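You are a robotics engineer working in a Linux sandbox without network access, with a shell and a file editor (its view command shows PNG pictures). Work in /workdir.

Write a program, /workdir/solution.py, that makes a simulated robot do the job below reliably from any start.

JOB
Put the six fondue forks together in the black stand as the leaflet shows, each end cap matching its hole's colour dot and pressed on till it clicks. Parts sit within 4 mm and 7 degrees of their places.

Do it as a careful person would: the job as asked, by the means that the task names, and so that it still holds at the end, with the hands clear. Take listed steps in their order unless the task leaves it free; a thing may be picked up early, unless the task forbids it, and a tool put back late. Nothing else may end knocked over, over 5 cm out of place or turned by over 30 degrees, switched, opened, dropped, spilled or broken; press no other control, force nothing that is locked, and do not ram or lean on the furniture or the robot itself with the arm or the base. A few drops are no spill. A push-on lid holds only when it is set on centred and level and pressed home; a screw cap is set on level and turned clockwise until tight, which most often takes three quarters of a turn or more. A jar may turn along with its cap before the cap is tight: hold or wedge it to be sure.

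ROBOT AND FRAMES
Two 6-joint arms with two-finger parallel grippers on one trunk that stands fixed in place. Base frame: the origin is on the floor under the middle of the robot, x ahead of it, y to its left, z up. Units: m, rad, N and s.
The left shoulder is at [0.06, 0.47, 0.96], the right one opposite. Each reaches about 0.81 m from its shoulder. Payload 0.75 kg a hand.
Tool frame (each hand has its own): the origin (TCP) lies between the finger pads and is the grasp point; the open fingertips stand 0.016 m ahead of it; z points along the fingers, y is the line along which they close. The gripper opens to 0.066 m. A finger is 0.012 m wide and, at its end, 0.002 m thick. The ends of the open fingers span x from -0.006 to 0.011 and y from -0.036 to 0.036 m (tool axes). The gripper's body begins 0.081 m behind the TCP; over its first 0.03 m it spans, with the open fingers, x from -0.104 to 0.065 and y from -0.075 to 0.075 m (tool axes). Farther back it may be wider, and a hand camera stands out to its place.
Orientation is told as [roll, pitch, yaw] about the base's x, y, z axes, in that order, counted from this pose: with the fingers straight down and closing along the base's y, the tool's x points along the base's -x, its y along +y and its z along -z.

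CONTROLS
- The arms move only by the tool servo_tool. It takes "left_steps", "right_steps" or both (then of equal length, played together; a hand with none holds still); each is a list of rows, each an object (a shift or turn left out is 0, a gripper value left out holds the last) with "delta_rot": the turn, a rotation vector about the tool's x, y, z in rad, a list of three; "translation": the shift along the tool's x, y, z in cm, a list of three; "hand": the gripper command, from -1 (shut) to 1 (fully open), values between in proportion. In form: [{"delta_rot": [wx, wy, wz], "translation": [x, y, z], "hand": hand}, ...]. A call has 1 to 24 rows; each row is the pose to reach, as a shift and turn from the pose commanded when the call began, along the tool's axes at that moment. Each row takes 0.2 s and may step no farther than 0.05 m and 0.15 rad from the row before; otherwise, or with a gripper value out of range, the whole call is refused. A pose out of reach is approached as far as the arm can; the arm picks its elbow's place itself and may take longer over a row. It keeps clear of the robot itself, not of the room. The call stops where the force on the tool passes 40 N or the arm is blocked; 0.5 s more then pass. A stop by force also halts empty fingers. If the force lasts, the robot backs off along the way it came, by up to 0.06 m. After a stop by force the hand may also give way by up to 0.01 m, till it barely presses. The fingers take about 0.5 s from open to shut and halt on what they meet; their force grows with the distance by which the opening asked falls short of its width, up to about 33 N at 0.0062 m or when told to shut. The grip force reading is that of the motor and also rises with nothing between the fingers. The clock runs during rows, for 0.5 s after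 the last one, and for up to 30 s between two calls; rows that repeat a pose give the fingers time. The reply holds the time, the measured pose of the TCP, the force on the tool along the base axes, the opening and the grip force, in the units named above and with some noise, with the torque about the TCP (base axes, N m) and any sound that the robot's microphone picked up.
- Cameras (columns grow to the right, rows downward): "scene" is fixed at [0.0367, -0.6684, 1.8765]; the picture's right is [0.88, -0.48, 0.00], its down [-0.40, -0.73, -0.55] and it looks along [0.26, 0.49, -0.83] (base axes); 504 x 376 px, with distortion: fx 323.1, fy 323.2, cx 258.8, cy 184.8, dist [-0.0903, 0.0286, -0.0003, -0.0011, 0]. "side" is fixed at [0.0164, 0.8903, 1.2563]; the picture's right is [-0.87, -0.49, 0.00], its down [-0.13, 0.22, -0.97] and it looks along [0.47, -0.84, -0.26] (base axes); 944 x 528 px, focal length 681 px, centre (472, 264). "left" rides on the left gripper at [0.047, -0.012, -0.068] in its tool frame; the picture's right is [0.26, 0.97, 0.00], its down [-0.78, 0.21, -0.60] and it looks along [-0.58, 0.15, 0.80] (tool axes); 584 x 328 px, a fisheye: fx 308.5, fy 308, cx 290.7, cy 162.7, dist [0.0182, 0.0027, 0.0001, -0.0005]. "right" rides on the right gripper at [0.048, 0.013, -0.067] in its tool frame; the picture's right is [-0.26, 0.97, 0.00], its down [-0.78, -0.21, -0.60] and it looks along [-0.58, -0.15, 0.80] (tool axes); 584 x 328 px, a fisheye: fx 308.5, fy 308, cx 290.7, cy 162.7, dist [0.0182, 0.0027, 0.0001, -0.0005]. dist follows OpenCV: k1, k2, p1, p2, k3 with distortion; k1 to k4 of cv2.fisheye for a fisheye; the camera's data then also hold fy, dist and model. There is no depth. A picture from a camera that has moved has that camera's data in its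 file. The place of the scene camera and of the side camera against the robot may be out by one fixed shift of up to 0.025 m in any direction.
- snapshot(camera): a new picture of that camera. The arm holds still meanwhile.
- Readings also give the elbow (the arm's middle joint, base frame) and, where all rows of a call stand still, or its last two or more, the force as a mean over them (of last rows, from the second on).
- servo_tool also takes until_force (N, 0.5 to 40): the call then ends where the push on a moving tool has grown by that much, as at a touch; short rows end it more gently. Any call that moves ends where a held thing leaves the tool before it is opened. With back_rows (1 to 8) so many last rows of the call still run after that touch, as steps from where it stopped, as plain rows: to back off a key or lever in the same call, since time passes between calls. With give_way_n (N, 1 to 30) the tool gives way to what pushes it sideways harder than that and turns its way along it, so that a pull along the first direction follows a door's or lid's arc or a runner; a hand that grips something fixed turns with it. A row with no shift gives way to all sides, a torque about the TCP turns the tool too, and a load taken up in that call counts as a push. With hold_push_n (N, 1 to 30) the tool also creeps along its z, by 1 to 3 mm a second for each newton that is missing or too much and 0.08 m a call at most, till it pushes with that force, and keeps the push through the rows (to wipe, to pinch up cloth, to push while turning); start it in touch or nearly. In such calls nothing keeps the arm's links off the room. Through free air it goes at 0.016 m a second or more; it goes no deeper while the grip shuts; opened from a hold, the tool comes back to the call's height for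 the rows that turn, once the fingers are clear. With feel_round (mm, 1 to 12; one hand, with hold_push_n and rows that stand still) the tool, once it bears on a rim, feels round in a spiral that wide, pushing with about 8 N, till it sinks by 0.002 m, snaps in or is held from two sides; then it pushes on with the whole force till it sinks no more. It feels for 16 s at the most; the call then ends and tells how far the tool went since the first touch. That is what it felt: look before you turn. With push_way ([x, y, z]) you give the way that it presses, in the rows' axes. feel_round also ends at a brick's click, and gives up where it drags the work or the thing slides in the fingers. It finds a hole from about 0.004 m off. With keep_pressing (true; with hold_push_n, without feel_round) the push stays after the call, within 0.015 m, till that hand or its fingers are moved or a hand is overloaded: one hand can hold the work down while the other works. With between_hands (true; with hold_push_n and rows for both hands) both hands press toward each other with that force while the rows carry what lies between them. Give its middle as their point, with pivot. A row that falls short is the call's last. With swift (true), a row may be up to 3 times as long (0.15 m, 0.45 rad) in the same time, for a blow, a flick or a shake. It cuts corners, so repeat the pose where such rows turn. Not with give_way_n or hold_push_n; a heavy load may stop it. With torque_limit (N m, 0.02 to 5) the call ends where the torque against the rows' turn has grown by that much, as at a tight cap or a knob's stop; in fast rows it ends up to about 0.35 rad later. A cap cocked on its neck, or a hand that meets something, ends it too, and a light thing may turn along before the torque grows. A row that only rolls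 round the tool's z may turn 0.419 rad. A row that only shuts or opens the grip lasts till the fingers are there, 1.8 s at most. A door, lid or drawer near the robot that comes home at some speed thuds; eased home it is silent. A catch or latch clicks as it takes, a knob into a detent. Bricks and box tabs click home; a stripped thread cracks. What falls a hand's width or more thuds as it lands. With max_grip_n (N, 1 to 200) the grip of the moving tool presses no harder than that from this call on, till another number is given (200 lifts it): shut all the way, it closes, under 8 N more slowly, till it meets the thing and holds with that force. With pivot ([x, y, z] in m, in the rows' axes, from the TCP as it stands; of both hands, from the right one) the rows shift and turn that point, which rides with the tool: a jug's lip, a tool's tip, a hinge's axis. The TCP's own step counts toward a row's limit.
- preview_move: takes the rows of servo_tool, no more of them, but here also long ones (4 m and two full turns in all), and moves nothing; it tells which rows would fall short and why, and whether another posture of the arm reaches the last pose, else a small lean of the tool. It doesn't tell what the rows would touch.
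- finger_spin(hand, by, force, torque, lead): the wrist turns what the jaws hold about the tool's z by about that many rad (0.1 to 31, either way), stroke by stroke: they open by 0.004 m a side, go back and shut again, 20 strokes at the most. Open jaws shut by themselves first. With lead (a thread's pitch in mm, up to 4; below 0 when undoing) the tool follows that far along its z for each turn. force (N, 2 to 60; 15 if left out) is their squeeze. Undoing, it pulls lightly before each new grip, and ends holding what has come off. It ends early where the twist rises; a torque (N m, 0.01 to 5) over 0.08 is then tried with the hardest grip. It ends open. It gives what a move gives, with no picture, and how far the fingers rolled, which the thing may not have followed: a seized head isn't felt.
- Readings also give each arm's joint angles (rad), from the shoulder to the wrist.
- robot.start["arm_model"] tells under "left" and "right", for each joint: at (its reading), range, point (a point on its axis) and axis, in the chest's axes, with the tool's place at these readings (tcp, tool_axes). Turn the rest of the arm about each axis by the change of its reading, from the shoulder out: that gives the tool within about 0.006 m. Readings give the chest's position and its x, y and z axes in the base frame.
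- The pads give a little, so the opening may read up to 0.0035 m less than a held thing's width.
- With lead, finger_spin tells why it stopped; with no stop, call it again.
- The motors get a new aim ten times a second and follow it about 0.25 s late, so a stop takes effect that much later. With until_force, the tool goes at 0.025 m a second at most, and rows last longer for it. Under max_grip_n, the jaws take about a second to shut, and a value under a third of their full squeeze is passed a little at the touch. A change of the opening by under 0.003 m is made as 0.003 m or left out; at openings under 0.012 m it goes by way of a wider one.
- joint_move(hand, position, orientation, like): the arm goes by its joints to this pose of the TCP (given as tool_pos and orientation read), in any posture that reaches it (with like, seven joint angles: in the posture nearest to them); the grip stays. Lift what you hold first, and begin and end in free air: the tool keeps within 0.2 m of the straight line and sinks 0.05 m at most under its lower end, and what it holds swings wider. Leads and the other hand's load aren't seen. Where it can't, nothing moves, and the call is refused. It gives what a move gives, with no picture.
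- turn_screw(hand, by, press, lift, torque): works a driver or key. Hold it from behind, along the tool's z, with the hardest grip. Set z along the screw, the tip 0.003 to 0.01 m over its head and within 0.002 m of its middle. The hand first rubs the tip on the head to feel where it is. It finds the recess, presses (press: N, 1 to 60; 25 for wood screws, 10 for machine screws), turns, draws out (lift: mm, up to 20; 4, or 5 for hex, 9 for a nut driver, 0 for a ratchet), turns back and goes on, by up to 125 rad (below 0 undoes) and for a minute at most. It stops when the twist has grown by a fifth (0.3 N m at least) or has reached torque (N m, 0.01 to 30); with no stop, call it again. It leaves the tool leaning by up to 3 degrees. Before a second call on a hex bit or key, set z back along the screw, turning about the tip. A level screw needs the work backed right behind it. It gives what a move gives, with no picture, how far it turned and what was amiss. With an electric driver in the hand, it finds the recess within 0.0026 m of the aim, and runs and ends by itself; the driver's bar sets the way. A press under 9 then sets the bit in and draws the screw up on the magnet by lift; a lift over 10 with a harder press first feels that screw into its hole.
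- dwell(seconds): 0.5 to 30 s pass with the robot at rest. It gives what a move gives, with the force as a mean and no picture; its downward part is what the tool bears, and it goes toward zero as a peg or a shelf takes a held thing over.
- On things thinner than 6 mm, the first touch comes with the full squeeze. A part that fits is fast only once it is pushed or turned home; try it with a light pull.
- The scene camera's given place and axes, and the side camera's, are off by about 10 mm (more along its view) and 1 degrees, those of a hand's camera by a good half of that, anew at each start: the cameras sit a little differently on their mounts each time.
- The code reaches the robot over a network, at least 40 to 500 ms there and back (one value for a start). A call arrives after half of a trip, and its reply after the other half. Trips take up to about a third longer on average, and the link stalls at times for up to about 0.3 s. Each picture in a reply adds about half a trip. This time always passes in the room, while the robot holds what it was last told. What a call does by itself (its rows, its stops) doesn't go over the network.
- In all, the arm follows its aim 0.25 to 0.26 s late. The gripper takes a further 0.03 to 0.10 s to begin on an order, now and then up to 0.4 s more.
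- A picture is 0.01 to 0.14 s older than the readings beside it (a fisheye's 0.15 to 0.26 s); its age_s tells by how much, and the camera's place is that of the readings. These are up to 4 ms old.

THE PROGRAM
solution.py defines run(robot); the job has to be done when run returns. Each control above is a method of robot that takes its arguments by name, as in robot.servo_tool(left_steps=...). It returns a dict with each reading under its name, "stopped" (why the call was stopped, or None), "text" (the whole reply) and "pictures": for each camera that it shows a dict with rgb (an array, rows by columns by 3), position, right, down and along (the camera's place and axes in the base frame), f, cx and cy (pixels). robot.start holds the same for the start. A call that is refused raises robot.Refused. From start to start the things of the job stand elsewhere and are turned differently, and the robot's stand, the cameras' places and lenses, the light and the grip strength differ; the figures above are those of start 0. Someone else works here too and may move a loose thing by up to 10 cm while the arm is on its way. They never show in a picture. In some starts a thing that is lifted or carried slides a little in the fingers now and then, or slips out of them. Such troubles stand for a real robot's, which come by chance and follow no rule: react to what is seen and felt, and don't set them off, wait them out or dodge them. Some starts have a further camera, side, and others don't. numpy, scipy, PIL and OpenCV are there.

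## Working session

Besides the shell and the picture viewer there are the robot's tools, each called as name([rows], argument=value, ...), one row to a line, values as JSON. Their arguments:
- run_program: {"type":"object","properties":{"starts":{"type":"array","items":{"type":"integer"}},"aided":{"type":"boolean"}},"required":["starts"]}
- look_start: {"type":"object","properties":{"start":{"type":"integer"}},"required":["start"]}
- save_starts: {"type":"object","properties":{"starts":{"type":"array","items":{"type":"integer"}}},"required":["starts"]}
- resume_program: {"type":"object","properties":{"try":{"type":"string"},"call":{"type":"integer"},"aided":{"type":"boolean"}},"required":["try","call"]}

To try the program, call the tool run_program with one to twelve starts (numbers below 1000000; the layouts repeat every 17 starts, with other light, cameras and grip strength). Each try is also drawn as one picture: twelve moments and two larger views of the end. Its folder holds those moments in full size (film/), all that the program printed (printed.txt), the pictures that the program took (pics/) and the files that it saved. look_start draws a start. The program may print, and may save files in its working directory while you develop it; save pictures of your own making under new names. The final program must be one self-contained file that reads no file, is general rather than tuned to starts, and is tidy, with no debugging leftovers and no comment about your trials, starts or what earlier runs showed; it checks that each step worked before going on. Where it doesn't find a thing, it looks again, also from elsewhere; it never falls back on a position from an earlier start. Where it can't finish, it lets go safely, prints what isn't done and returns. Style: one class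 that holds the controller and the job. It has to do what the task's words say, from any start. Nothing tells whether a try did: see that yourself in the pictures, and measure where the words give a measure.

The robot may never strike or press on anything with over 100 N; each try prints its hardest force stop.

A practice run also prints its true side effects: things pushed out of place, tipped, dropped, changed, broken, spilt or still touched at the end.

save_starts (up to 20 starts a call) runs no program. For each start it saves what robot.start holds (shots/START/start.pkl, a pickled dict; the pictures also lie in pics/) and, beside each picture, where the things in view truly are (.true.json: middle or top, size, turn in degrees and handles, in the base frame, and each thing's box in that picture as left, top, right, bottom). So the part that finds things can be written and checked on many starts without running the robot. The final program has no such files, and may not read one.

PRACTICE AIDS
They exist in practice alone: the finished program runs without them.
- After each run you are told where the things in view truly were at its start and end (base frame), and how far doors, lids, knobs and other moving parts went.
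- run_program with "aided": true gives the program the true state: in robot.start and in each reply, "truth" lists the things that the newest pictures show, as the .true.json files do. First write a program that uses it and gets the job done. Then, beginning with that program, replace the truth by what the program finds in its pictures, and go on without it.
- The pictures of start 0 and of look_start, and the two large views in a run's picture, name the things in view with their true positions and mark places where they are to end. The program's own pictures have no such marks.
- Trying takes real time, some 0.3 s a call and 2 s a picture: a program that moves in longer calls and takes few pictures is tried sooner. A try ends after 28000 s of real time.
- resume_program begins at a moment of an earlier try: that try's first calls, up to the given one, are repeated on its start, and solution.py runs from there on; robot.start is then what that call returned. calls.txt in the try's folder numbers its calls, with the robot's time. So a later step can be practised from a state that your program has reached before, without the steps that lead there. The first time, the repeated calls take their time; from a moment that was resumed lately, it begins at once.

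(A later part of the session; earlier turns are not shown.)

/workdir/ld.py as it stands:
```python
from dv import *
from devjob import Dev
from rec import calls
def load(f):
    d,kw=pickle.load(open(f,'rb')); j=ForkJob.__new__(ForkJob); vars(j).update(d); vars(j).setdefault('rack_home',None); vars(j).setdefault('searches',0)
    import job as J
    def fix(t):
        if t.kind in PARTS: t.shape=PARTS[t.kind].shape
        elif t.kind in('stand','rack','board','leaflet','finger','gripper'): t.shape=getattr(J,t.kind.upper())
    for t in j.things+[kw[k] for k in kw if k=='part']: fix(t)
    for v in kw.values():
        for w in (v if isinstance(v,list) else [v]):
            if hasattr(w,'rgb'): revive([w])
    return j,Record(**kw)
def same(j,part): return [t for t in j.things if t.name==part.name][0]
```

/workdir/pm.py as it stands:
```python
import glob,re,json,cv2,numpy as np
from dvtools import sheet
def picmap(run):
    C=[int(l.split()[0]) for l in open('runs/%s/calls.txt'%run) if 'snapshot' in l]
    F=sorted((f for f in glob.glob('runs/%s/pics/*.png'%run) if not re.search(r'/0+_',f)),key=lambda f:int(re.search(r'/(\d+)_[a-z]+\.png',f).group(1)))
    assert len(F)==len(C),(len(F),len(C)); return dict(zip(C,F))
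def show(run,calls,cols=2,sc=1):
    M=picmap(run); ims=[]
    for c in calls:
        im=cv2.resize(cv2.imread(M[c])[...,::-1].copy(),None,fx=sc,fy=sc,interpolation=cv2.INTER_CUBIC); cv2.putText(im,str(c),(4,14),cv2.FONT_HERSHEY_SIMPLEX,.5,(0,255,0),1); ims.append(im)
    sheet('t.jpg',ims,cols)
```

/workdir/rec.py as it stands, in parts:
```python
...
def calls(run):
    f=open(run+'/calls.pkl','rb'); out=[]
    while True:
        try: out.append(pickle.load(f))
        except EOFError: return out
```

View /workdir/t.jpg

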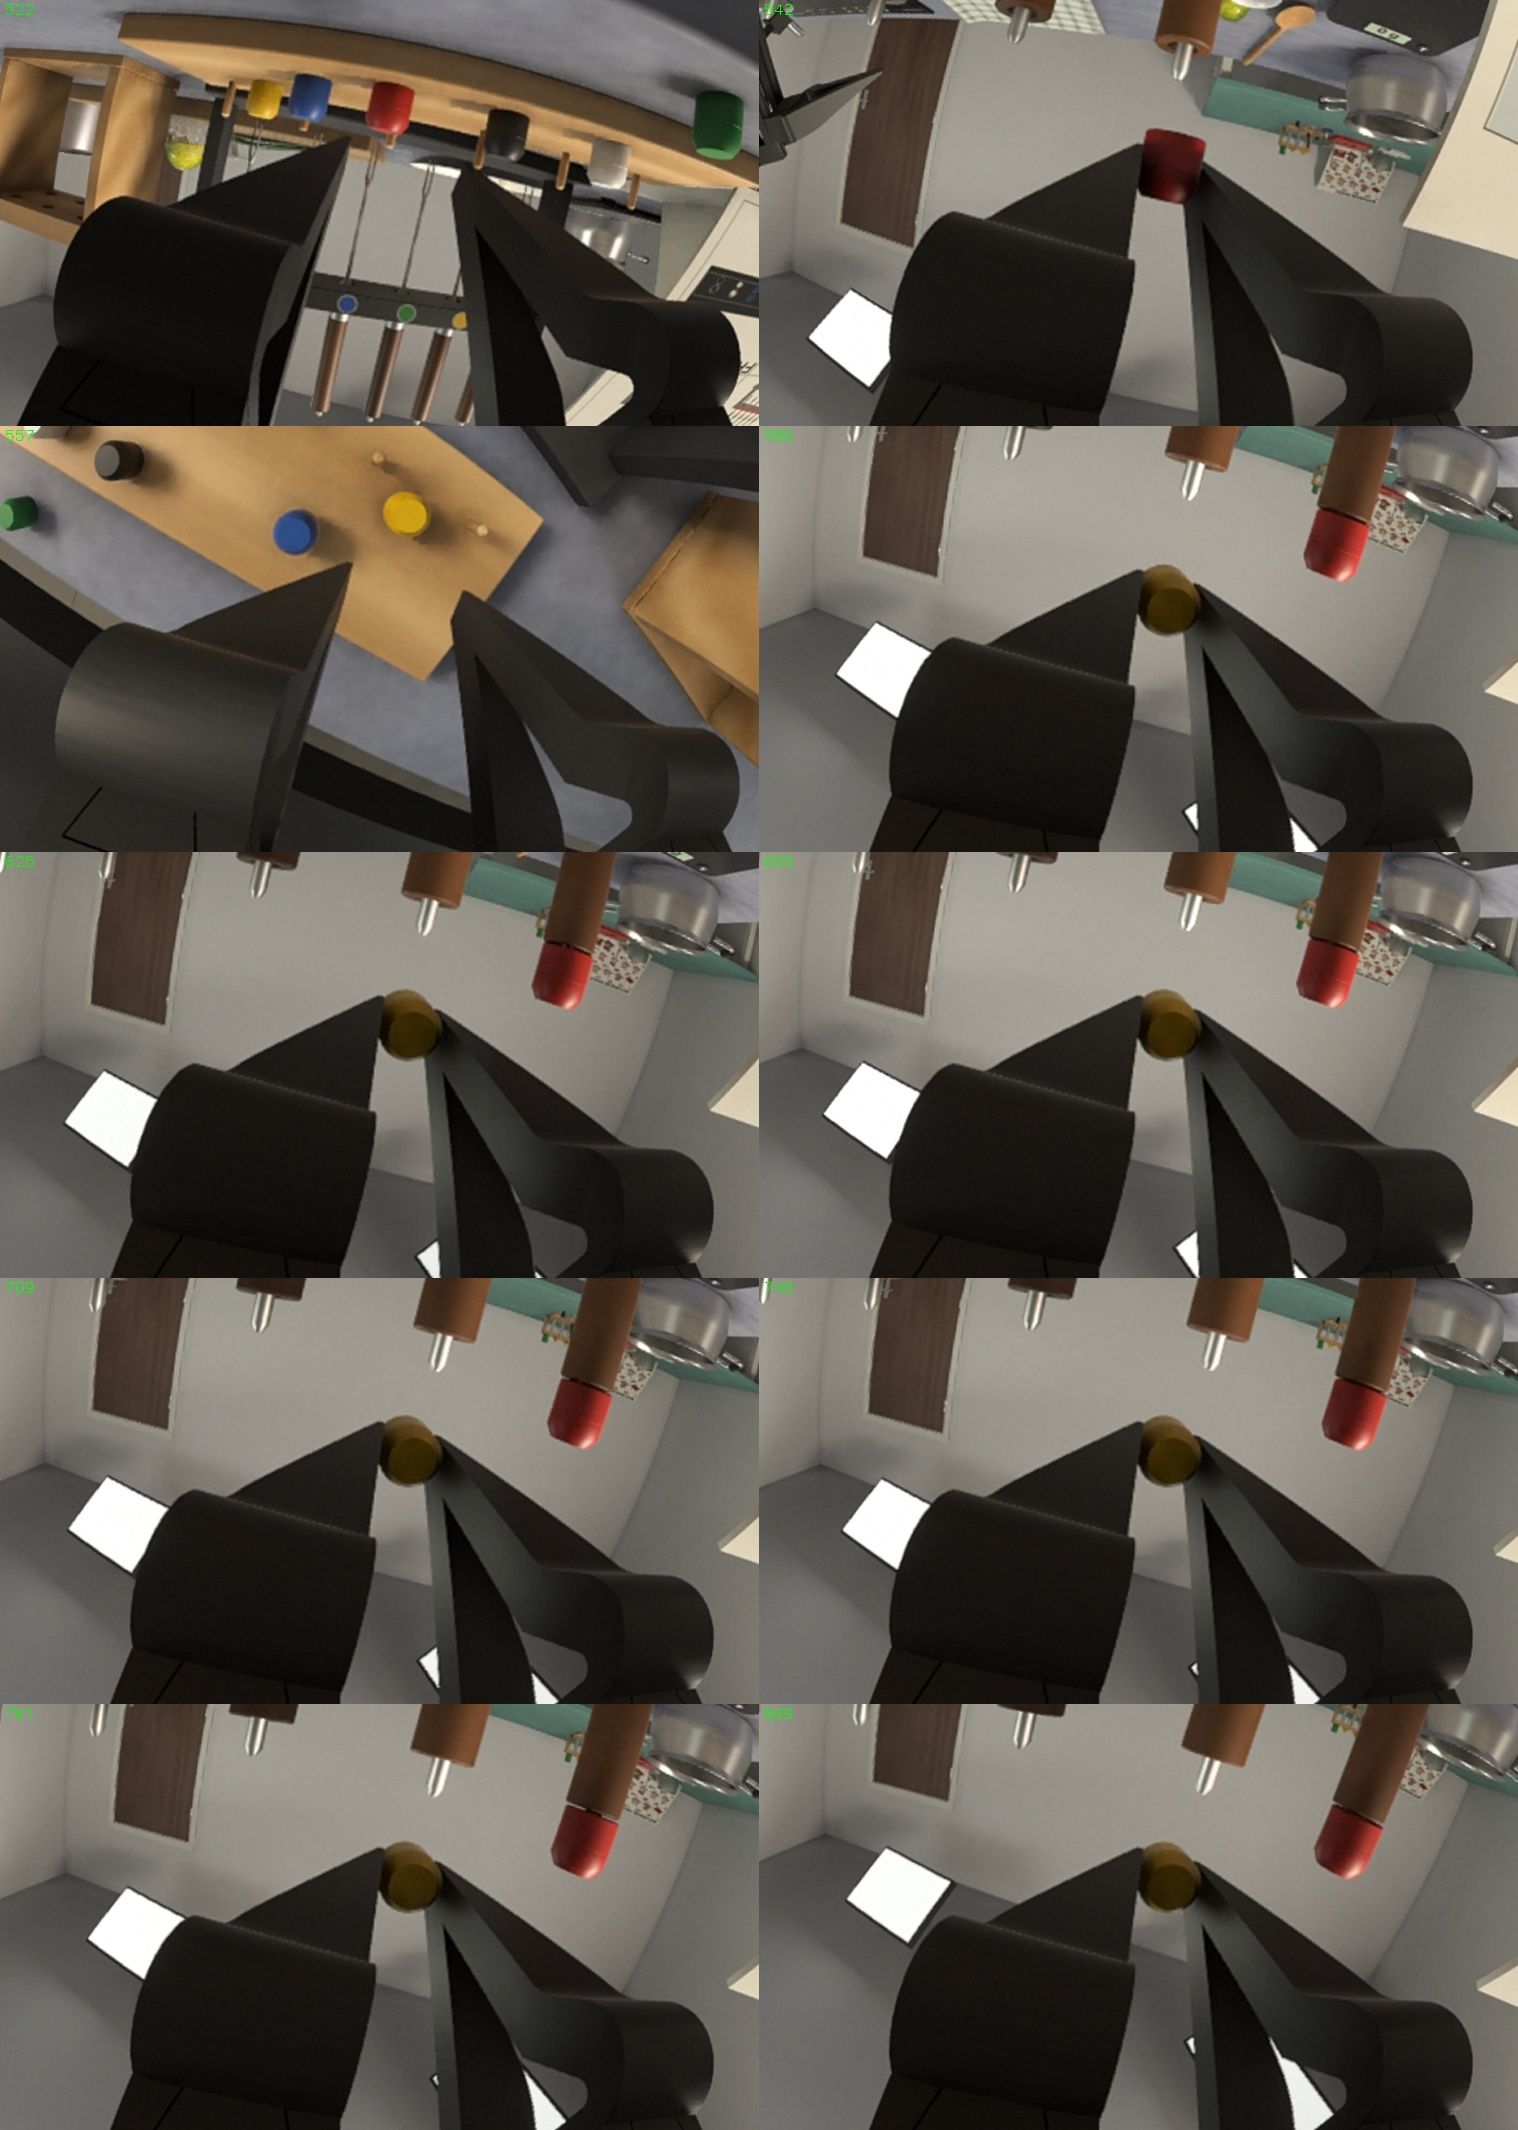

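```bash
cd /workdir && cat src/c_vision.py; cat dvtools.py dv.py
```

```text
# ---------------------------------------------------------------- pictures

def read_view(name, picture):
    """A fisheye picture with its lens and its edges."""
    tone = cv2.GaussianBlur(np.sqrt(picture["rgb"].astype(np.float32) + 4) * 16, (0, 0), 0.6)
    return Record(name=name, rgb=picture["rgb"], fields={}, own_hand=[], other_hand=[],
                  focal=np.array([picture["f"], picture["fy"]]), bend=np.r_[1, picture["dist"]],
                  centre=np.array([picture["cx"], picture["cy"]]),
                  size=np.array(tone.shape[1::-1]), free=np.ones(tone.shape[:2], np.uint8),
                  slopes=[cv2.Sobel(tone, cv2.CV_32F, *way) / 8 for way in ((1, 0), (0, 1))])


def project(view, points):
    local = (points - place(view.pose)) @ view.pose[:3, :3]
    aside = np.hypot(local[..., 0], local[..., 1]) + 1e-12
    angle = np.arctan2(aside, local[..., 2])
    radius = angle * np.polyval(view.bend[::-1], np.minimum(angle, 1.5) ** 2)
    return view.centre + view.focal * local[..., :2] * (radius / aside)[..., None]


def sample(image, pixels):
    """Picture values at a two-dimensional array of pixel places; zero outside."""
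    return cv2.remap(image, np.clip(pixels, -9, 9999).astype(np.float32), None, cv2.INTER_LINEAR)


def edge_field(view, blur):
    """Edge strength and doubled edge angle as one vector, so that clutter averages out."""
    if blur not in view.fields:
        gx, gy = view.slopes
        strength = np.sqrt((gx * gx + gy * gy).sum(2)) + 1e-3
        field = np.dstack([(gx * gx - gy * gy).sum(2), (2 * gx * gy).sum(2)])
        field *= (view.free / (strength * np.hypot(strength, 7)))[..., None]
        view.fields[blur] = cv2.GaussianBlur(field, (0, 0), blur) * max(1, blur ** 0.7)
    return view.fields[blur]


def edge_score(view, pixels, normals, blur):
    """From -1 to 1: whether an edge with the given normal runs through each pixel."""
    field = sample(edge_field(view, blur), pixels)
    x, y = normals[..., 0], normals[..., 1]
    return field[..., 0] * (x * x - y * y) + field[..., 1] * (2 * x * y)


def hidden(blockers, eye, points):
    """Which points the blockers hide from the eye."""
    result = np.zeros(len(points), bool)
    points = points + 1.2 * MM * unit(eye - points)
    for blocker in blockers:
        back = inv(blocker.pose)
        start, end = carry(back, points), carry(back, eye)
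        for planes in blocker.shape.hulls:
            depth = start @ planes[:, :3].T + planes[:, 3] + 0.1 * MM
            rate = (end - start) @ planes[:, :3].T + 1e-12
            enter = np.where(rate < 0, -depth / rate, 0).max(1)
            leave = np.where(rate > 0, -depth / rate, 1).min(1)
            result |= np.maximum(enter, 0) < np.minimum(leave, 1)
    return result


def outline_from(outline, pose, eye):
    """An outline's points and directions at one or many poses, and which face the eye."""
    point, tangent, face_a, face_b, radius, taper = np.split(outline, (3, 6, 9, 12, 13), 1)
    eye = carry(inv(pose), eye)[..., None, :]
    x, y, z = np.split(eye, 3, -1)
    reach = np.hypot(x, y) + 1e-9
    cosine = np.clip((abs(radius) - taper * (z - point[:, 2:])) / reach, -1, 1)
    radial = (cosine * (x * X + y * Y) + np.sign(radius) * np.sqrt(1 - cosine ** 2) * (x * Y - y * X)) / reach
    point, tangent = point + abs(radius) * radial, tangent - taper * radial
    ray = unit(eye - point)
    facing = np.where(face_a.any(1), np.maximum((ray * face_a).sum(-1), (ray * face_b).sum(-1)) > 0.08,
                      abs(cosine[..., 0]) < 0.95)
    return carry(pose, point), tangent @ np.swapaxes(pose[..., :3, :3], -1, -2), facing


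def pixel_normals(view, points, tangents):
    pixels = project(view, points)
    return pixels, unit(project(view, points + 1e-4 * tangents) - pixels)[..., ::-1] * (1, -1)


def trace(view, things, blockers, margin=-3):
    """The outline points of the things that a view should show."""
    outlines = [outline_from(thing.shape.outline, thing.pose, place(view.pose)) for thing in things]
    points, tangents, shown = (np.concatenate(column) for column in zip(*outlines))
    owners = np.repeat(np.arange(len(things)), [len(outline[0]) for outline in outlines])
    pixels, normals = pixel_normals(view, points, tangents)
    shown &= ((pixels > -margin) & (pixels < view.size - 1 + margin)).all(1)
    shown[shown] = ~hidden(blockers + view.other_hand, place(view.pose), points[shown])
    if margin < 0:
        shown[shown] = ~hidden(view.own_hand, ZERO, carry(inv(view.pose), points[shown]))
    return Record(points=points[shown], pixels=pixels[shown], normals=normals[shown],
                  owners=owners[shown])


def slopes_across(view, seen, steps):
    """How steeply the picture changes at some steps along each traced point's normal."""
    pixels = seen.pixels[:, None] + seen.normals[:, None] * steps[:, None]
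    return norm(sum(sample(image, pixels) * seen.normals[:, axis, None, None]
                    for axis, image in enumerate(view.slopes)), axis=2)


def nearest_edges(view, seen, window):
    """How far along its normal an edge lies from each traced point, and whether one does."""
    steps = np.arange(-window - 1, window + 1.01, 0.25)
    slope = slopes_across(view, seen, steps)
    peaks = slope * (slope >= np.roll(slope, 1, 1)) * (slope > np.roll(slope, -1, 1))
    peaks *= abs(steps) <= window
    best = (np.minimum(peaks, 25) * np.exp(-0.5 * (steps / (0.6 * window)) ** 2)).argmax(1)
    weight = np.exp(-0.5 * ((steps - steps[best, None]) / 0.8) ** 2) * slope ** 3
    return (weight @ steps) / (weight.sum(1) + 1e-9), peaks[np.arange(len(best)), best] > 3.5


def freedom(members, origin, shift, turn):
    """Lets views or things move as one about a pose; shift (mm) and turn (degrees) are
    the expected sizes of that motion along and about the pose's axes."""
    sigma = np.r_[np.broadcast_to(shift, 3) * MM, np.broadcast_to(turn, 3) * DEG]
    return Record(members=members, origin=origin.copy(), sigma=sigma, used=np.zeros(6))


def sliding(things, shift, turn=0):
    """The freedom of things that stand on a level top."""
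    return freedom(things, frame(place(things[0].pose)), (shift, shift, 0), (0, 0, turn))


def pixel_shifts(view, things, seen, freedoms):
    """How the traced pixels move with each of the freedoms' motions (n x 2 x 6 freedoms)."""
    rates = np.stack([project(view, seen.points + 1e-5 * axis) - seen.pixels
                      for axis in (X, Y, Z)], -1) / 1e-5
    columns = []
    for free in freedoms:
        sign = np.array([thing in free.members for thing in things], float)[seen.owners]
        sign -= view in free.members
        if not sign.any():
            columns.append(np.zeros(rates.shape[:2] + (6,)))
            continue
        spin = np.cross((seen.points - place(free.origin))[:, None], rates)
        axes = free.origin[:3, :3]
        columns.append(np.dstack([rates @ axes, spin @ axes]) * free.sigma * sign[:, None, None])
    return np.dstack(columns)


def displace(freedoms, amounts):
    for free, amount in zip(freedoms, amounts.reshape(-1, 6)):
        motion = free.origin @ frame(*np.split(amount * free.sigma, 2)) @ inv(free.origin)
        free.used = free.used + amount
        for member in free.members:
            member.pose = motion @ member.pose


def search(views, things, freedoms, blockers, rng, draws=1500):
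    """Moves the freedoms to where the outlines meet most edges, from far off."""
    traces = [(view, trace(view, things, blockers, 30)) for view in views]
    traces = [(view, seen, pixel_shifts(view, things, seen, freedoms))
              for view, seen in traces if len(seen.points)]
    if not traces:
        return
    rates = np.vstack([np.einsum("ni,nik->nk", seen.normals, shifts) for _, seen, shifts in traces])
    stiffness = rates.T @ rates / len(rates)
    size = len(stiffness)
    pool = rng.normal(size=(draws, size)) * np.minimum(np.arange(draws), 1)[:, None]
    widest = np.clip(np.sqrt(np.trace(stiffness)) / 4, 1.5, 6)
    for blur in [blur for blur in (6, 6, 3, 3, 3, 1.5, 1.5, 1.5) if blur <= widest] + [0.7, 0.7]:
        score = -0.004 * (pool ** 2).sum(1)
        for view, seen, shifts in traces:
            pixels = seen.pixels + (pool @ shifts.reshape(-1, size).T).reshape(len(pool), -1, 2)
            score += edge_score(view, pixels, seen.normals, blur).sum(1) / len(rates)
        best = pool[np.argsort(-score)[:20]]
        step = np.linalg.cholesky(inv(stiffness / (0.8 * blur) ** 2 + 4 * np.eye(size)))
        pool = np.vstack([best, np.repeat(best, 25, 0) + rng.normal(size=(500, size)) @ step.T])
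    displace(freedoms, best[0])


def fit(views, things, freedoms, blockers, windows=(3, 2, 1.5)):
    """Moves the freedoms till the outlines lie on the nearest edges; gives the covariance."""
    total = np.concatenate([free.used for free in freedoms])
    information = np.eye(len(total))
    for window in windows:
        rates, misses = [np.zeros((0, len(total)))], [[]]
        for view in views:
            seen = trace(view, things, blockers)
            if len(seen.points):
                miss, found = nearest_edges(view, seen, window)
                shifts = pixel_shifts(view, things, seen, freedoms)
                rates.append(np.einsum("ni,nik->nk", seen.normals, shifts)[found])
                misses.append(miss[found])
        rates, misses, step = np.vstack(rates), np.concatenate(misses), 0 * total
        for scale in (window, window / 2, window / 3):
            weighted = rates.T / (1 + ((misses - rates @ step) / scale) ** 2)
            information = weighted @ rates + np.eye(len(total))
            step = np.linalg.solve(information, weighted @ misses - total)
        displace(freedoms, step)
        total += step
    sigma = np.concatenate([free.sigma for free in freedoms])
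    return inv(information) * np.outer(sigma, sigma)


def agreement(views, things, blockers, least=12, crisp=False):
    """Mean edge score along the things' outlines; low where too little of them shows.
    With crisp, edges as soft as a shadow's count less."""
    total = count = 0
    for view in views:
        seen = trace(view, things, blockers)
        if len(seen.points):
            score = edge_score(view, seen.pixels[None], seen.normals, 0.7)[0]
            if crisp:
                slope = slopes_across(view, seen, np.array([-3, -1, 0, 1, 3]))
                softness = np.minimum(slope[:, 0], slope[:, 4]) / (slope[:, 1:4].max(1) + 1e-3)
                score *= np.clip(1.4 - 2 * softness, 0, 1)
            total, count = total + score.sum(), count + len(score)
    return total / max(least, count)


def lies_free(views, part, blockers):
    """The share of a rod's length with the same colour on both sides of it. Mere edges have none."""
    flank = part.shape.outline[part.shape.outline[:, 12] > 0]
    axis, alike = carry(part.pose, flank[:, :3]), [False]
    for view in views:
        eye = place(view.pose)
        aside = unit(np.cross(axis - eye, part.pose[:3, 2])) * (flank[:, 12:13] + 6 * MM)
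        pixels = project(view, np.array([axis + aside, axis - aside]))
        shown = sample(view.free, pixels).all(0) & ~hidden(blockers, eye, axis)
        left, right = np.log(sample(view.rgb, pixels) + 25.0)
        alike += list(abs(left - right).max(1)[shown] < 0.25)
    return np.mean(alike)


def sweep(views, form, poses, blur):
    """How well the views show a shape at each of many poses."""
    outline = form.outline[::max(1, len(form.outline) // 45) | 1]
    scores = []
    for some in np.array_split(poses.reshape(-1, 4, 4), poses.size // 16000 + 1):
        total, count = np.zeros(len(some)), np.full(len(some), float(len(outline)))
        for view in views:
            probes = project(view, carry(some, outline[::len(outline) // 3, :3]))
            near = np.flatnonzero(sample(view.free, probes).any(1))
            if len(near):
                points, tangents, facing = outline_from(outline, some[near], place(view.pose))
                pixels, normals = pixel_normals(view, points, tangents)
                total[near] += (edge_score(view, pixels, normals, blur) * facing).sum(1)
                count[near] += (sample(view.free, pixels) * facing).sum(1)
        scores.append(total / count)
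    return np.concatenate(scores).reshape(poses.shape[:-2])


def in_sight(view, points, blockers):
    """Which points a view shows."""
    framed = sample(view.free, project(view, points)[None])[0] > 0
    return framed & ~hidden(blockers + view.other_hand, place(view.pose), points)


def tint(views, points, blockers):
    """The colour round some points as two contrasts and a brightness; None if no view shows them."""
    colours = []
    for view in views:
        shown = in_sight(view, points, blockers)
        if shown.mean() > 0.45:
            colours.append(np.median(sample(view.rgb, project(view, points[shown])[None])[0], 0))
    if not colours:
        return None
    red, green, blue = np.median(colours, 0)
    level = max(red, green, blue) + 25
    return np.array([(red - green) / level, ((red + green) / 2 - blue) / level, 0.3 * np.log(level)])


def level_grid(centre, reach, step):
    """Level points in a square round a centre."""
    steps = np.arange(-reach, reach + step / 2, step)
    return centre + steps[:, None, None] * X + steps[:, None] * Y


def counter_grid(step, height=COUNTER_TOP):
    """Level points over the part of the counter that the arms reach."""
    x, y = np.meshgrid(np.arange(0.24, 0.68, step), np.arange(-0.56, 0.56, step), indexing="ij")
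    return np.dstack([x, y, np.full(x.shape, height)])


def peaks(score, count, width):
    """Indices of the highest local maxima of a score map."""
    score = score.astype(np.float32)
    tops = np.argwhere(score >= cv2.dilate(score, np.ones((width, width), np.uint8)))
    return [tuple(top) for top in tops[np.argsort(-score[tuple(tops.T)])[:count]]]


def lattice(score, step, spots, weights, count=1, scales=(1,)):
    """Poses on the counter, facing the robot, at which weighted spots (mm) gather most score."""
    pad = int(0.25 / step)
    padded, (rows, columns) = np.pad(score.astype(np.float32), pad), score.shape
    best, best_yaw = np.full(score.shape, -np.inf), np.zeros(score.shape)
    for yaw, scale in product(np.arange(-135, -44, 1.5) * DEG, scales):
        cells = np.rint(carry(turned(Z, yaw), spots * MM * scale / step)[:, :2]).astype(int) + pad
        total = sum(weight * padded[i:i + rows, j:j + columns] for (i, j), weight in zip(cells, weights))
        best_yaw[total > best] = yaw
        best = np.maximum(best, total)
    grid = counter_grid(step)
    return [frame(grid[top], best_yaw[top] * Z) for top in peaks(best, count, 11)]


def dot_rows(view):
    """Likely poses of the stand: where a dark bar bears a row of light dots."""
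    step = 3 * MM
    grid = counter_grid(step, COUNTER_TOP + STAND_DOTS[0, 2] * MM)
    light = cv2.GaussianBlur(view.rgb.max(2), (0, 0), 1.5) / np.float32(np.median(view.rgb.max(2)[view.free > 0]))
    dark = sample(np.clip(2.2 - 2.5 * light, 0, 1) * view.free, project(view, grid))
    gaps = np.r_[STAND_DOTS - 21 * X, STAND_DOTS[-1:] + 21 * X]
    spots = np.r_[STAND_DOTS, gaps, gaps + 18 * Y]
    return lattice(dark, step, spots, [-1] * 6 + [0.7] * 7 + [0.4] * 7, 5, np.arange(0.86, 1.17, 0.04))

import numpy as np, cv2
import job as J
np.set_printoptions(precision=2,suppress=True,linewidth=190)
def overlay(view,things,blockers,sc=2,centre=None,half=(100,70),text=''):
    seen=J.trace(view,things,blockers) if things else J.Record(pixels=[]); rgb=view.rgb; o=np.zeros(2)
    if centre is not None:
        c=J.project(view,centre); o=np.clip(np.round(c-half),0,view.size-2*np.array(half)).astype(int); rgb=rgb[o[1]:o[1]+2*half[1],o[0]:o[0]+2*half[0]]
    im=cv2.resize(rgb,None,fx=sc,fy=sc,interpolation=cv2.INTER_CUBIC)
    for p in seen.pixels: cv2.circle(im,tuple(((p-o+.5)*sc-.5).round().astype(int).tolist()),1,(255,0,255),-1 if sc>2 else 0)
    cv2.putText(im,text,(4,14),cv2.FONT_HERSHEY_SIMPLEX,.5,(0,255,0),1)
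    return im
def sheet(f,ims,cols=2):
    h=max(i.shape[0] for i in ims); w=max(i.shape[1] for i in ims); W=np.zeros((h*((len(ims)+cols-1)//cols),w*cols,3),np.uint8)
    for k,i in enumerate(ims): W[h*(k//cols):h*(k//cols)+i.shape[0],w*(k%cols):w*(k%cols)+i.shape[1]]=i
    cv2.imwrite(f,W[...,::-1])
def picpose(pic):
    T=np.eye(4); u,s,vt=np.linalg.svd(np.array([pic['right'],pic['down'],pic['along']]).T); T[:3,:3]=u@vt; T[:3,3]=pic['position']; return T
def readpose(h,r):
    return J.frame(r[h+'_tool_pos'],J.Rotation.from_euler('xyz',r[h+'_orientation']).as_rotvec())@J.FINGERS_DOWN
def revive(views):
    for v in views:
        v.slopes=J.read_view('',dict(rgb=v.rgb,f=1,fy=1,dist=[0]*4,cx=0,cy=0)).slopes; v.fields={}
    return views
import os
os.environ['OMP_NUM_THREADS']='1'; os.environ['OPENBLAS_NUM_THREADS']='1'
import glob,pickle,sys,time
open('/workdir/job.py','w').write(''.join(open(f).read() for f in sorted(glob.glob('/workdir/src/*.py'))))
from job import *
from dvtools import *
```

```bash
cd /workdir && grep -H "Trying" runs/02[0-2]_start1*/printed.txt | sort | uniq -c | cut -c1-160; python3 - <<'E'
from pm import *
M=picmap('035_start119')
L=[l.split() for l in open('runs/035_start119/calls.txt')]
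s=''
for l in L:
    n=int(l[0])
    if 470<n:
        if l[3]=='snapshot': s+=' [%d%s] '%(n,M[n].split('_')[-1][0].upper())
        else: s+={'joint_move':'j','servo_tool':'s','dwell':''}[l[3]]
print(s)
show('035_start118',[508,511,516],1,2)
E
ls runs/*/ | grep -c find.pkl; ls -d runs/*; cat t45.py | head -30
```

```text
      1 runs/021_start108/printed.txt:Trying again: a move was stopped: stopped in row 23 (left hand): the held thing left the tool; the commanded pose is now t
      1 runs/021_start108/printed.txt:Trying again: a stem is not in the hand.
      2 runs/021_start108/printed.txt:Trying again: a stem was not found.
      8 runs/021_start108/printed.txt:Trying again: no stem can be brought to its place.
      1 runs/021_start111/printed.txt:Trying again: a cap is not where it should be.
      1 runs/022_start114/printed.txt:Trying again: a handle is not where it should be.
     11 runs/022_start114/printed.txt:Trying again: no handle can be brought to its place.
     12 runs/022_start116/printed.txt:Trying again: a cap does not click.
      1 runs/022_start117/printed.txt:Trying again: a cap is not where it should be.
sss [475R] sssj [481R] sjjjssss [491L] s [494L] s [497L]  [499R] sssssss [508R] sss [513R] ss [517L] ssss [523R] s [526R] s [529R] ss [533L] ss [537R] s [540R] s [543R] s [546R] ss [550L] s [553L] ssj [558L] sjjssss [567R] s [570R] ss [574R]  [576L] sjssssssssssj [591L] sjssss [599R] ss [603R] s [606R]  [608L] sjsssssssssss [623L] sjjssssss [634R] ss [638R] s [641R]  [643L] sjjjjjjjsssssssssss [664L] sjjsssjsssssssss [682R] sjjssssss [693L] s [696L] s [699L]  [701R] sjssssssssssssj [718R] sjjjsssss [729L] ss [733L] ss [737L]  [739R] ssssssssssss [753R] sjjssss [762R] ss [766R] s [769R] s [772R] ss [776R] s [779R] ss [783L] s [786L] sssj [792R]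 sjsssss [801L] s [804L] s [807L]  [809R] sssssssssssj [823R] sjssss [831R] s
562
runs/002_start0
runs/003_start0
runs/003_start17
runs/003_start9
runs/004_start3
runs/004_start9
runs/005_start1
runs/005_start12
runs/005_start5
runs/006_start1
runs/007_start1
runs/008_start1
runs/009_start1
runs/010_start0
runs/010_start1
runs/010_start2
runs/010_start3
runs/011_start0
runs/011_start4
runs/012_start0
runs/012_start2
runs/012_start4
runs/013_start0
runs/013_start13
runs/013_start3
runs/013_start6
runs/013_start7
runs/013_start9
runs/014_start13
runs/014_start2
runs/014_start5
runs/014_start6
runs/014_start7
runs/014_start8
runs/015_start10
runs/015_start11
runs/015_start2
runs/015_start6
runs/015_start7
runs/015_start8
runs/016_start14
runs/016_start15
runs/016_start16
runs/016_start24
runs/016_start25
runs/016_start29
runs/017_start24
runs/018_start32
runs/018_start34
runs/018_start35
runs/018_start37
runs/018_start40
runs/018_start41
runs/019_start36
runs/019_start38
runs/019_start39
runs/019_start43
runs/019_start45
runs/019_start47
runs/020_start38
runs/021_start106
runs/021_start107
runs/021_start108
runs/021_start109
runs/021_start110
runs/021_start111
runs/022_start112
runs/022_start113
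runs/022_start114
runs/022_start115
runs/022_start116
runs/022_start117
runs/023_start114
runs/023_start116
runs/024_start114
runs/025_start114
runs/026_start116
runs/027_start114
runs/028_start114
runs/029_start114
runs/030_start108
runs/031_start108
runs/032_start114
runs/033_start114
runs/034_start114
runs/035_start118
runs/035_start119
runs/035_start120
runs/035_start121
runs/035_start122
runs/035_start123
from ld import *
import time
j,_=load('runs/023_start114/w17.pkl')
for t in j.loose('stem'): t.pose=j.seat('stem',3); j.forks[3].append(t)
H=j.loose('handle')
for t,h in zip(H,range(1,6)): t.pose=j.seat('handle',h); j.forks[h].append(t)
part=H[5]
for yaw in (10,190):
    part.pose=frame((.379,-.091,.9073),yaw*DEG*Z)@turned(Y,np.pi/2)@frame(-.041*Z); keep=j.rack.pose
    for s in (0,-.1):
        j.rack.pose=frame(s*Y)@keep; t=time.time(); m=j.plan('handle'); print(yaw,s,m and (m.hand,m.ease,np.ndim(m.goal)),time.time()-t)
    j.rack.pose=keep
```

View /workdir/t.jpg

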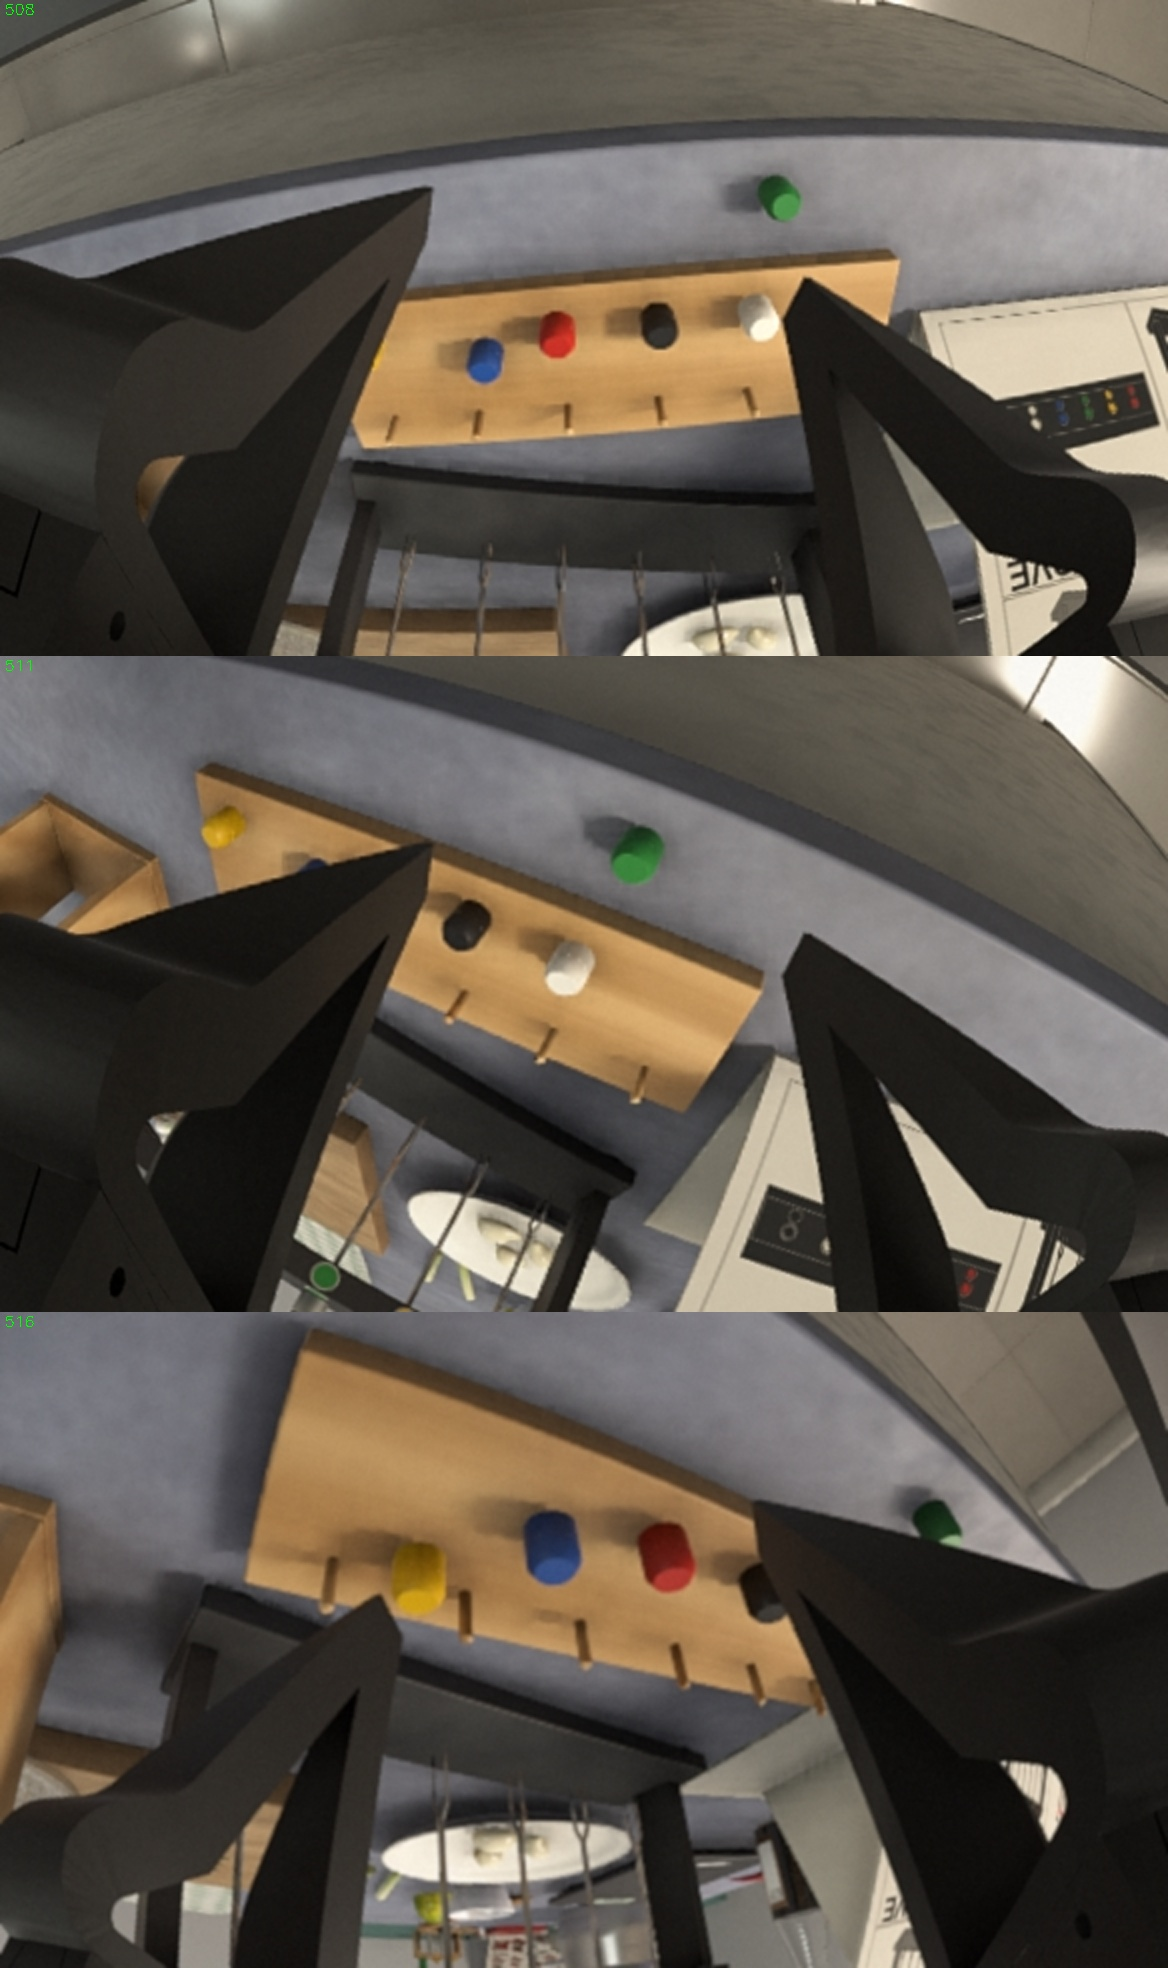

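```bash
cd /workdir && python3 - <<'E'
from pm import *
show('035_start119',[517,523,526,529,533,537,540,543,546,550,553,766,769,772,776,779,783,786,792],3,1)
E
grep -h "meas q" runs/023_start116/log.txt runs/019_start4*/log.txt | cut -c1-120 | head -80
```

```text
[2 c99 408s/501s]  meas q [0.58 0.49 0.52] off [  1.5   0.6 128.4] -> [  2.5   1.8 129.2] tilt 0.8 seat 0.0 eyes [(213, 
[5 c131 529s/628s]  meas q [0.59 0.55 0.55] off [  0.8   0.2 133.7] -> [  1.1   3.  135.6] tilt 1.0 seat 0.0 eyes [(192,
[8 c168 694s/801s]  meas q [0.5  0.48 0.58] off [  1.1  -0.1 128. ] -> [  3.   -0.1 125.6] tilt 0.3 seat 0.0 eyes [(222,
[11 c201 839s/952s]  meas q [0.52 0.5  0.59] off [ -0.2  -2.3 132.2] -> [  2.3  -2.9 132.7] tilt 0.6 seat 0.0 eyes [(267
[14 c231 968s/1087s]  meas q [0.55 0.55 0.55] off [  1.5  -1.3 130.3] -> [  4.8  -2.  133.8] tilt 1.0 seat 0.0 eyes [(18
[17 c263 1101s/1226s]  meas q [0.55 0.51 0.61] off [  0.9   1.2 128.8] -> [  3.6   3.4 129.5] tilt 0.6 seat 0.0 eyes [(2
[20 c295 1233s/1363s]  meas q [0.66 0.49 0.5 ] off [  1.2   0.3 134.6] -> [  0.3   1.9 136. ] tilt 0.4 seat 0.0 eyes [(2
[23 c327 1383s/1519s]  meas q [0.52 0.4  0.62] off [ -2.4  -0.8 129.4] -> [  0.9   0.9 129.5] tilt 0.2 seat 0.0 eyes [(2
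[26 c357 1514s/1655s]  meas q [0.55 0.51 0.53] off [  0.9   0.5 131.9] -> [  0.4   1.1 133. ] tilt 0.2 seat 0.0 eyes [(2
[29 c394 1686s/1835s]  meas q [0.93 0.71 0.69] off [ -2.8   0.7 105.4] -> [ -1.6  -2.4 105.6] tilt 0.2 seat 0.0 eyes [(2
[32 c427 1828s/1988s]  meas q [0.94 0.71 0.63] off [ -0.8  -2.9 104.8] -> [  0.4  -3.9 105.9] tilt 0.6 seat 0.0 eyes [(2
[35 c459 1980s/2148s]  meas q [0.81 0.8  0.67] off [  3.2   2.  107.7] -> [  1.9   2.7 109. ] tilt 0.3 seat 0.1 eyes [(2
[38 c490 2140s/2314s]  meas q [0.87 0.66 0.67] off [ -0.7   0.4 106.6] -> [  0.8  -1.3 106.4] tilt 0.4 seat 0.0 eyes [(2
[41 c530 2317s/2496s]  meas q [0.91 0.71 0.65] off [ -2.6   1.9 103.8] -> [ -1.5   0.7 103.7] tilt 0.7 seat 0.0 eyes [(2
[44 c561 2481s/2666s]  meas q [0.9  0.85 0.64] off [ -1.3   0.4 106.2] -> [  1.8   1.4 107.3] tilt 0.4 seat 0.0 eyes [(2
[49 c598 2695s/2923s]  meas q [0.58 0.23 0.36] off [-0.1  0.6 21.6] -> [ 0.3 -3.  21.8] tilt 1.6 seat 0.0 eyes [(193, 70
[51 c634 2890s/3142s]  meas q [0.57 0.47 0.54] off [ 1.1  1.6 24.2] -> [ 2.1 -2.3 24.4] tilt 0.9 seat 0.0 eyes [(196, -3
[53 c666 3112s/3384s]  meas q [0.78 0.42 0.46] off [-2.8  1.  23.6] -> [-3.  -2.7 25.3] tilt 0.8 seat 0.0 eyes [(216, 65
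[55 c699 3300s/3590s]  meas q [0.69 0.73 0.33] off [-2.1  0.3 22. ] -> [-1.4 -2.6 22.1] tilt 0.4 seat 0.1 eyes [(198, 60
[57 c736 3511s/3817s]  meas q [0.72 0.44 0.41] off [-2.2  0.  27.1] -> [-2.  -5.2 27.4] tilt 0.5 seat 0.1 eyes [(252, 59
[59 c770 3691s/4003s]  meas q [0.66 0.48 0.56] off [-0.   0.4 19.8] -> [ 1.6  0.1 21.6] tilt 1.8 seat 0.0 eyes [(217, 47
[2 c102 292s/377s]  meas q [0.52 0.53 0.51] off [  0.8   1.6 132. ] -> [  2.7   3.2 134.5] tilt 0.6 seat 0.0 eyes [(234,
[5 c134 369s/459s]  meas q [0.58 0.49 0.54] off [  0.9   1.6 134.2] -> [  3.8   1.2 135.8] tilt 0.4 seat 0.0 eyes [(199,
[8 c164 441s/535s]  meas q [0.51 0.45 0.49] off [  1.8   2.4 133.2] -> [  3.5   0.4 133.1] tilt 0.5 seat 0.0 eyes [(213,
[11 c195 509s/608s]  meas q [0.55 0.55 0.52] off [  0.8   0.8 134.3] -> [  0.9   1.7 136.1] tilt 0.4 seat 0.0 eyes [(223
[14 c228 577s/679s]  meas q [0.47 0.46 0.46] off [  2.   -0.5 130.5] -> [  4.7  -1.7 132. ] tilt 0.4 seat 0.0 eyes [(209
[17 c257 642s/747s]  meas q [0.46 0.44 0.46] off [  2.2  -0.5 128.6] -> [  3.8  -2.1 129.6] tilt 0.4 seat 0.0 eyes [(238
[20 c289 707s/819s]  meas q [0.89 0.7  0.65] off [ -2.4   0.4 105.7] -> [ -1.    1.1 107.1] tilt 0.3 seat 0.0 eyes [(216
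[23 c323 776s/895s]  meas q [0.85 0.93 0.76] off [  3.5   1.2 108.4] -> [  4.1   4.2 108.3] tilt 0.3 seat 0.1 eyes [(208
[26 c358 847s/971s]  meas q [0.9  0.84 0.68] off [ -0.6   1.2 104. ] -> [  0.3   2.4 104.8] tilt 0.3 seat 0.0 eyes [(246
[32 c418 991s/1127s]  meas q [0.9  0.83 0.66] off [ -0.5  -0.3 105.7] -> [ -0.8  -0.7 106.7] tilt 0.6 seat 0.0 eyes [(23
[35 c451 1096s/1235s]  meas q [0.75 0.58 0.71] off [  2.2   0.5 107.2] -> [  2.8  -0.7 107.7] tilt 0.4 seat 0.0 eyes [(2
[2 c99 293s/356s]  meas q [0.45 0.48 0.49] off [ -2.    0.5 131.3] -> [ -1.5   2.3 133.6] tilt 0.8 seat 0.0 eyes [(270, 
[5 c134 384s/452s]  meas q [0.5  0.48 0.49] off [  1.3   0.4 131. ] -> [  2.9  -1.9 130.8] tilt 0.5 seat 0.0 eyes [(216,
[8 c165 460s/533s]  meas q [0.43 0.51 0.52] off [  0.4  -0.1 132.2] -> [  2.6   2.6 132. ] tilt 0.1 seat 0.0 eyes [(229,
[11 c196 537s/614s]  meas q [0.35 0.4  0.54] off [ -0.5   0.3 131.8] -> [  1.2  -0.7 131.6] tilt 0.8 seat 0.0 eyes [(300
[14 c229 608s/689s]  meas q [0.5  0.51 0.47] off [ -0.5   1.5 131.4] -> [  1.7   5.1 131.2] tilt 0.3 seat 0.0 eyes [(253
[17 c258 673s/758s]  meas q [0.44 0.52 0.52] off [ -0.4   2.8 133. ] -> [  0.9   4.4 132.6] tilt 0.1 seat 0.0 eyes [(238
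[20 c291 748s/838s]  meas q [0.62 0.57 0.6 ] off [ -0.4  -0.4 133.3] -> [  2.1   1.5 131.8] tilt 0.7 seat 0.0 eyes [(206
[23 c327 820s/913s]  meas q [0.48 0.52 0.51] off [ -3.    1.8 129.4] -> [  0.1   6.  130. ] tilt 0.6 seat 0.0 eyes [(286
[26 c358 890s/986s]  meas q [0.59 0.57 0.61] off [  1.9   1.  132.1] -> [  4.    4.3 131.3] tilt 0.9 seat 0.0 eyes [(203
[29 c391 975s/1076s]  meas q [0.51 0.4  0.56] off [ -2.7   0.5 131.8] -> [  1.1   4.9 132.5] tilt 0.1 seat 0.0 eyes [(28
[32 c433 1105s/1209s]  meas q [0.57 0.53 0.62] off [  2.3   1.5 130.3] -> [  4.8   3.4 128.8] tilt 0.4 seat 0.0 eyes [(1
[35 c468 1213s/1323s]  meas q [0.94 0.84 0.82] off [ -4.5   2.6 108.7] -> [ -3.7   4.2 108.6] tilt 0.5 seat 0.0 eyes [(2
[41 c527 1370s/1498s]  meas q [0.61 0.92 0.65] off [ -2.4   0.8 107.2] -> [ -1.3   3.6 109.9] tilt 0.4 seat 0.1 eyes [(2
[44 c563 1479s/1613s]  meas q [0.91 0.84 0.79] off [ -1.    0.7 108.5] -> [ -0.3   3.7 107.7] tilt 0.6 seat 0.1 eyes [(2
[47 c595 1608s/1747s]  meas q [0.88 0.79 0.61] off [ -1.5   0.2 108.8] -> [ -1.2  -2.4 108.5] tilt 0.8 seat 0.1 eyes [(2
[55 c661 1797s/1952s]  meas q [0.88 0.69 0.56] off [  0.1  -0.2 106. ] -> [  1.2   2.4 107.7] tilt 0.8 seat 0.1 eyes [(3
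[58 c697 1886s/2048s]  meas q [0.85 0.27 0.62] off [ -2.8   2.9 100.3] -> [  0.1 -15.8 101.8] tilt 15.1 seat 0.1 eyes [(
[68 c757 2059s/2276s]  meas q [0.68 0.49 0.45] off [-2.9  3.5 15.2] -> [-3.9 -0.7 11.9] tilt 0.8 seat 0.2 eyes [(199, 32
[70 c796 2204s/2438s]  meas q [0.41 0.41 0.43] off [-1.7  1.9 20.9] -> [-2.4  0.7 18.4] tilt 0.7 seat 0.0 eyes [(174, 54
[2 c97 270s/352s]  meas q [0.71 0.51 0.57] off [ -0.3   0.7 132.7] -> [ -0.2  -0.8 133.4] tilt 0.0 seat 0.0 eyes [(267, 
[5 c131 348s/436s]  meas q [0.51 0.45 0.58] off [  0.8  -1.  134.5] -> [  0.1  -4.7 135.6] tilt 0.7 seat 0.0 eyes [(317,
[8 c161 421s/514s]  meas q [0.46 0.42 0.57] off [  1.3   0.1 134.5] -> [  1.5  -2.5 135.4] tilt 0.7 seat 0.0 eyes [(291,
[11 c189 489s/587s]  meas q [0.42 0.51 0.54] off [  0.2   0.3 133.8] -> [ -1.6   2.9 133.7] tilt 1.3 seat 0.0 eyes [(233
[14 c217 557s/658s]  meas q [0.58 0.47 0.54] off [  1.5   0.3 133.7] -> [  0.2   0.1 132.1] tilt 0.2 seat 0.0 eyes [(229
[20 c270 663s/776s]  meas q [0.43 0.66 0.58] off [ -1.6  -1.6 132. ] -> [ -2.6   0.8 133.5] tilt 0.1 seat 0.0 eyes [(281
[23 c300 720s/836s]  meas q [0.43 0.46 0.59] off [ -1.   -0.8 131.4] -> [ -1.3  -0.9 132.3] tilt 0.6 seat 0.0 eyes [(311
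[26 c328 776s/895s]  meas q [0.41 0.61 0.64] off [  1.5   1.4 131.5] -> [ -1.    0.5 133.7] tilt 0.5 seat 0.0 eyes [(331
[29 c356 828s/950s]  meas q [0.5  0.69 0.56] off [  1.1   0.1 130.5] -> [  1.5   4.3 131.6] tilt 0.8 seat 0.0 eyes [(302
[32 c386 898s/1023s]  meas q [0.5  0.66 0.66] off [  0.3   0.6 132.6] -> [  0.5   4.8 132.8] tilt 0.8 seat 0.0 eyes [(26
```

View /workdir/t.jpg

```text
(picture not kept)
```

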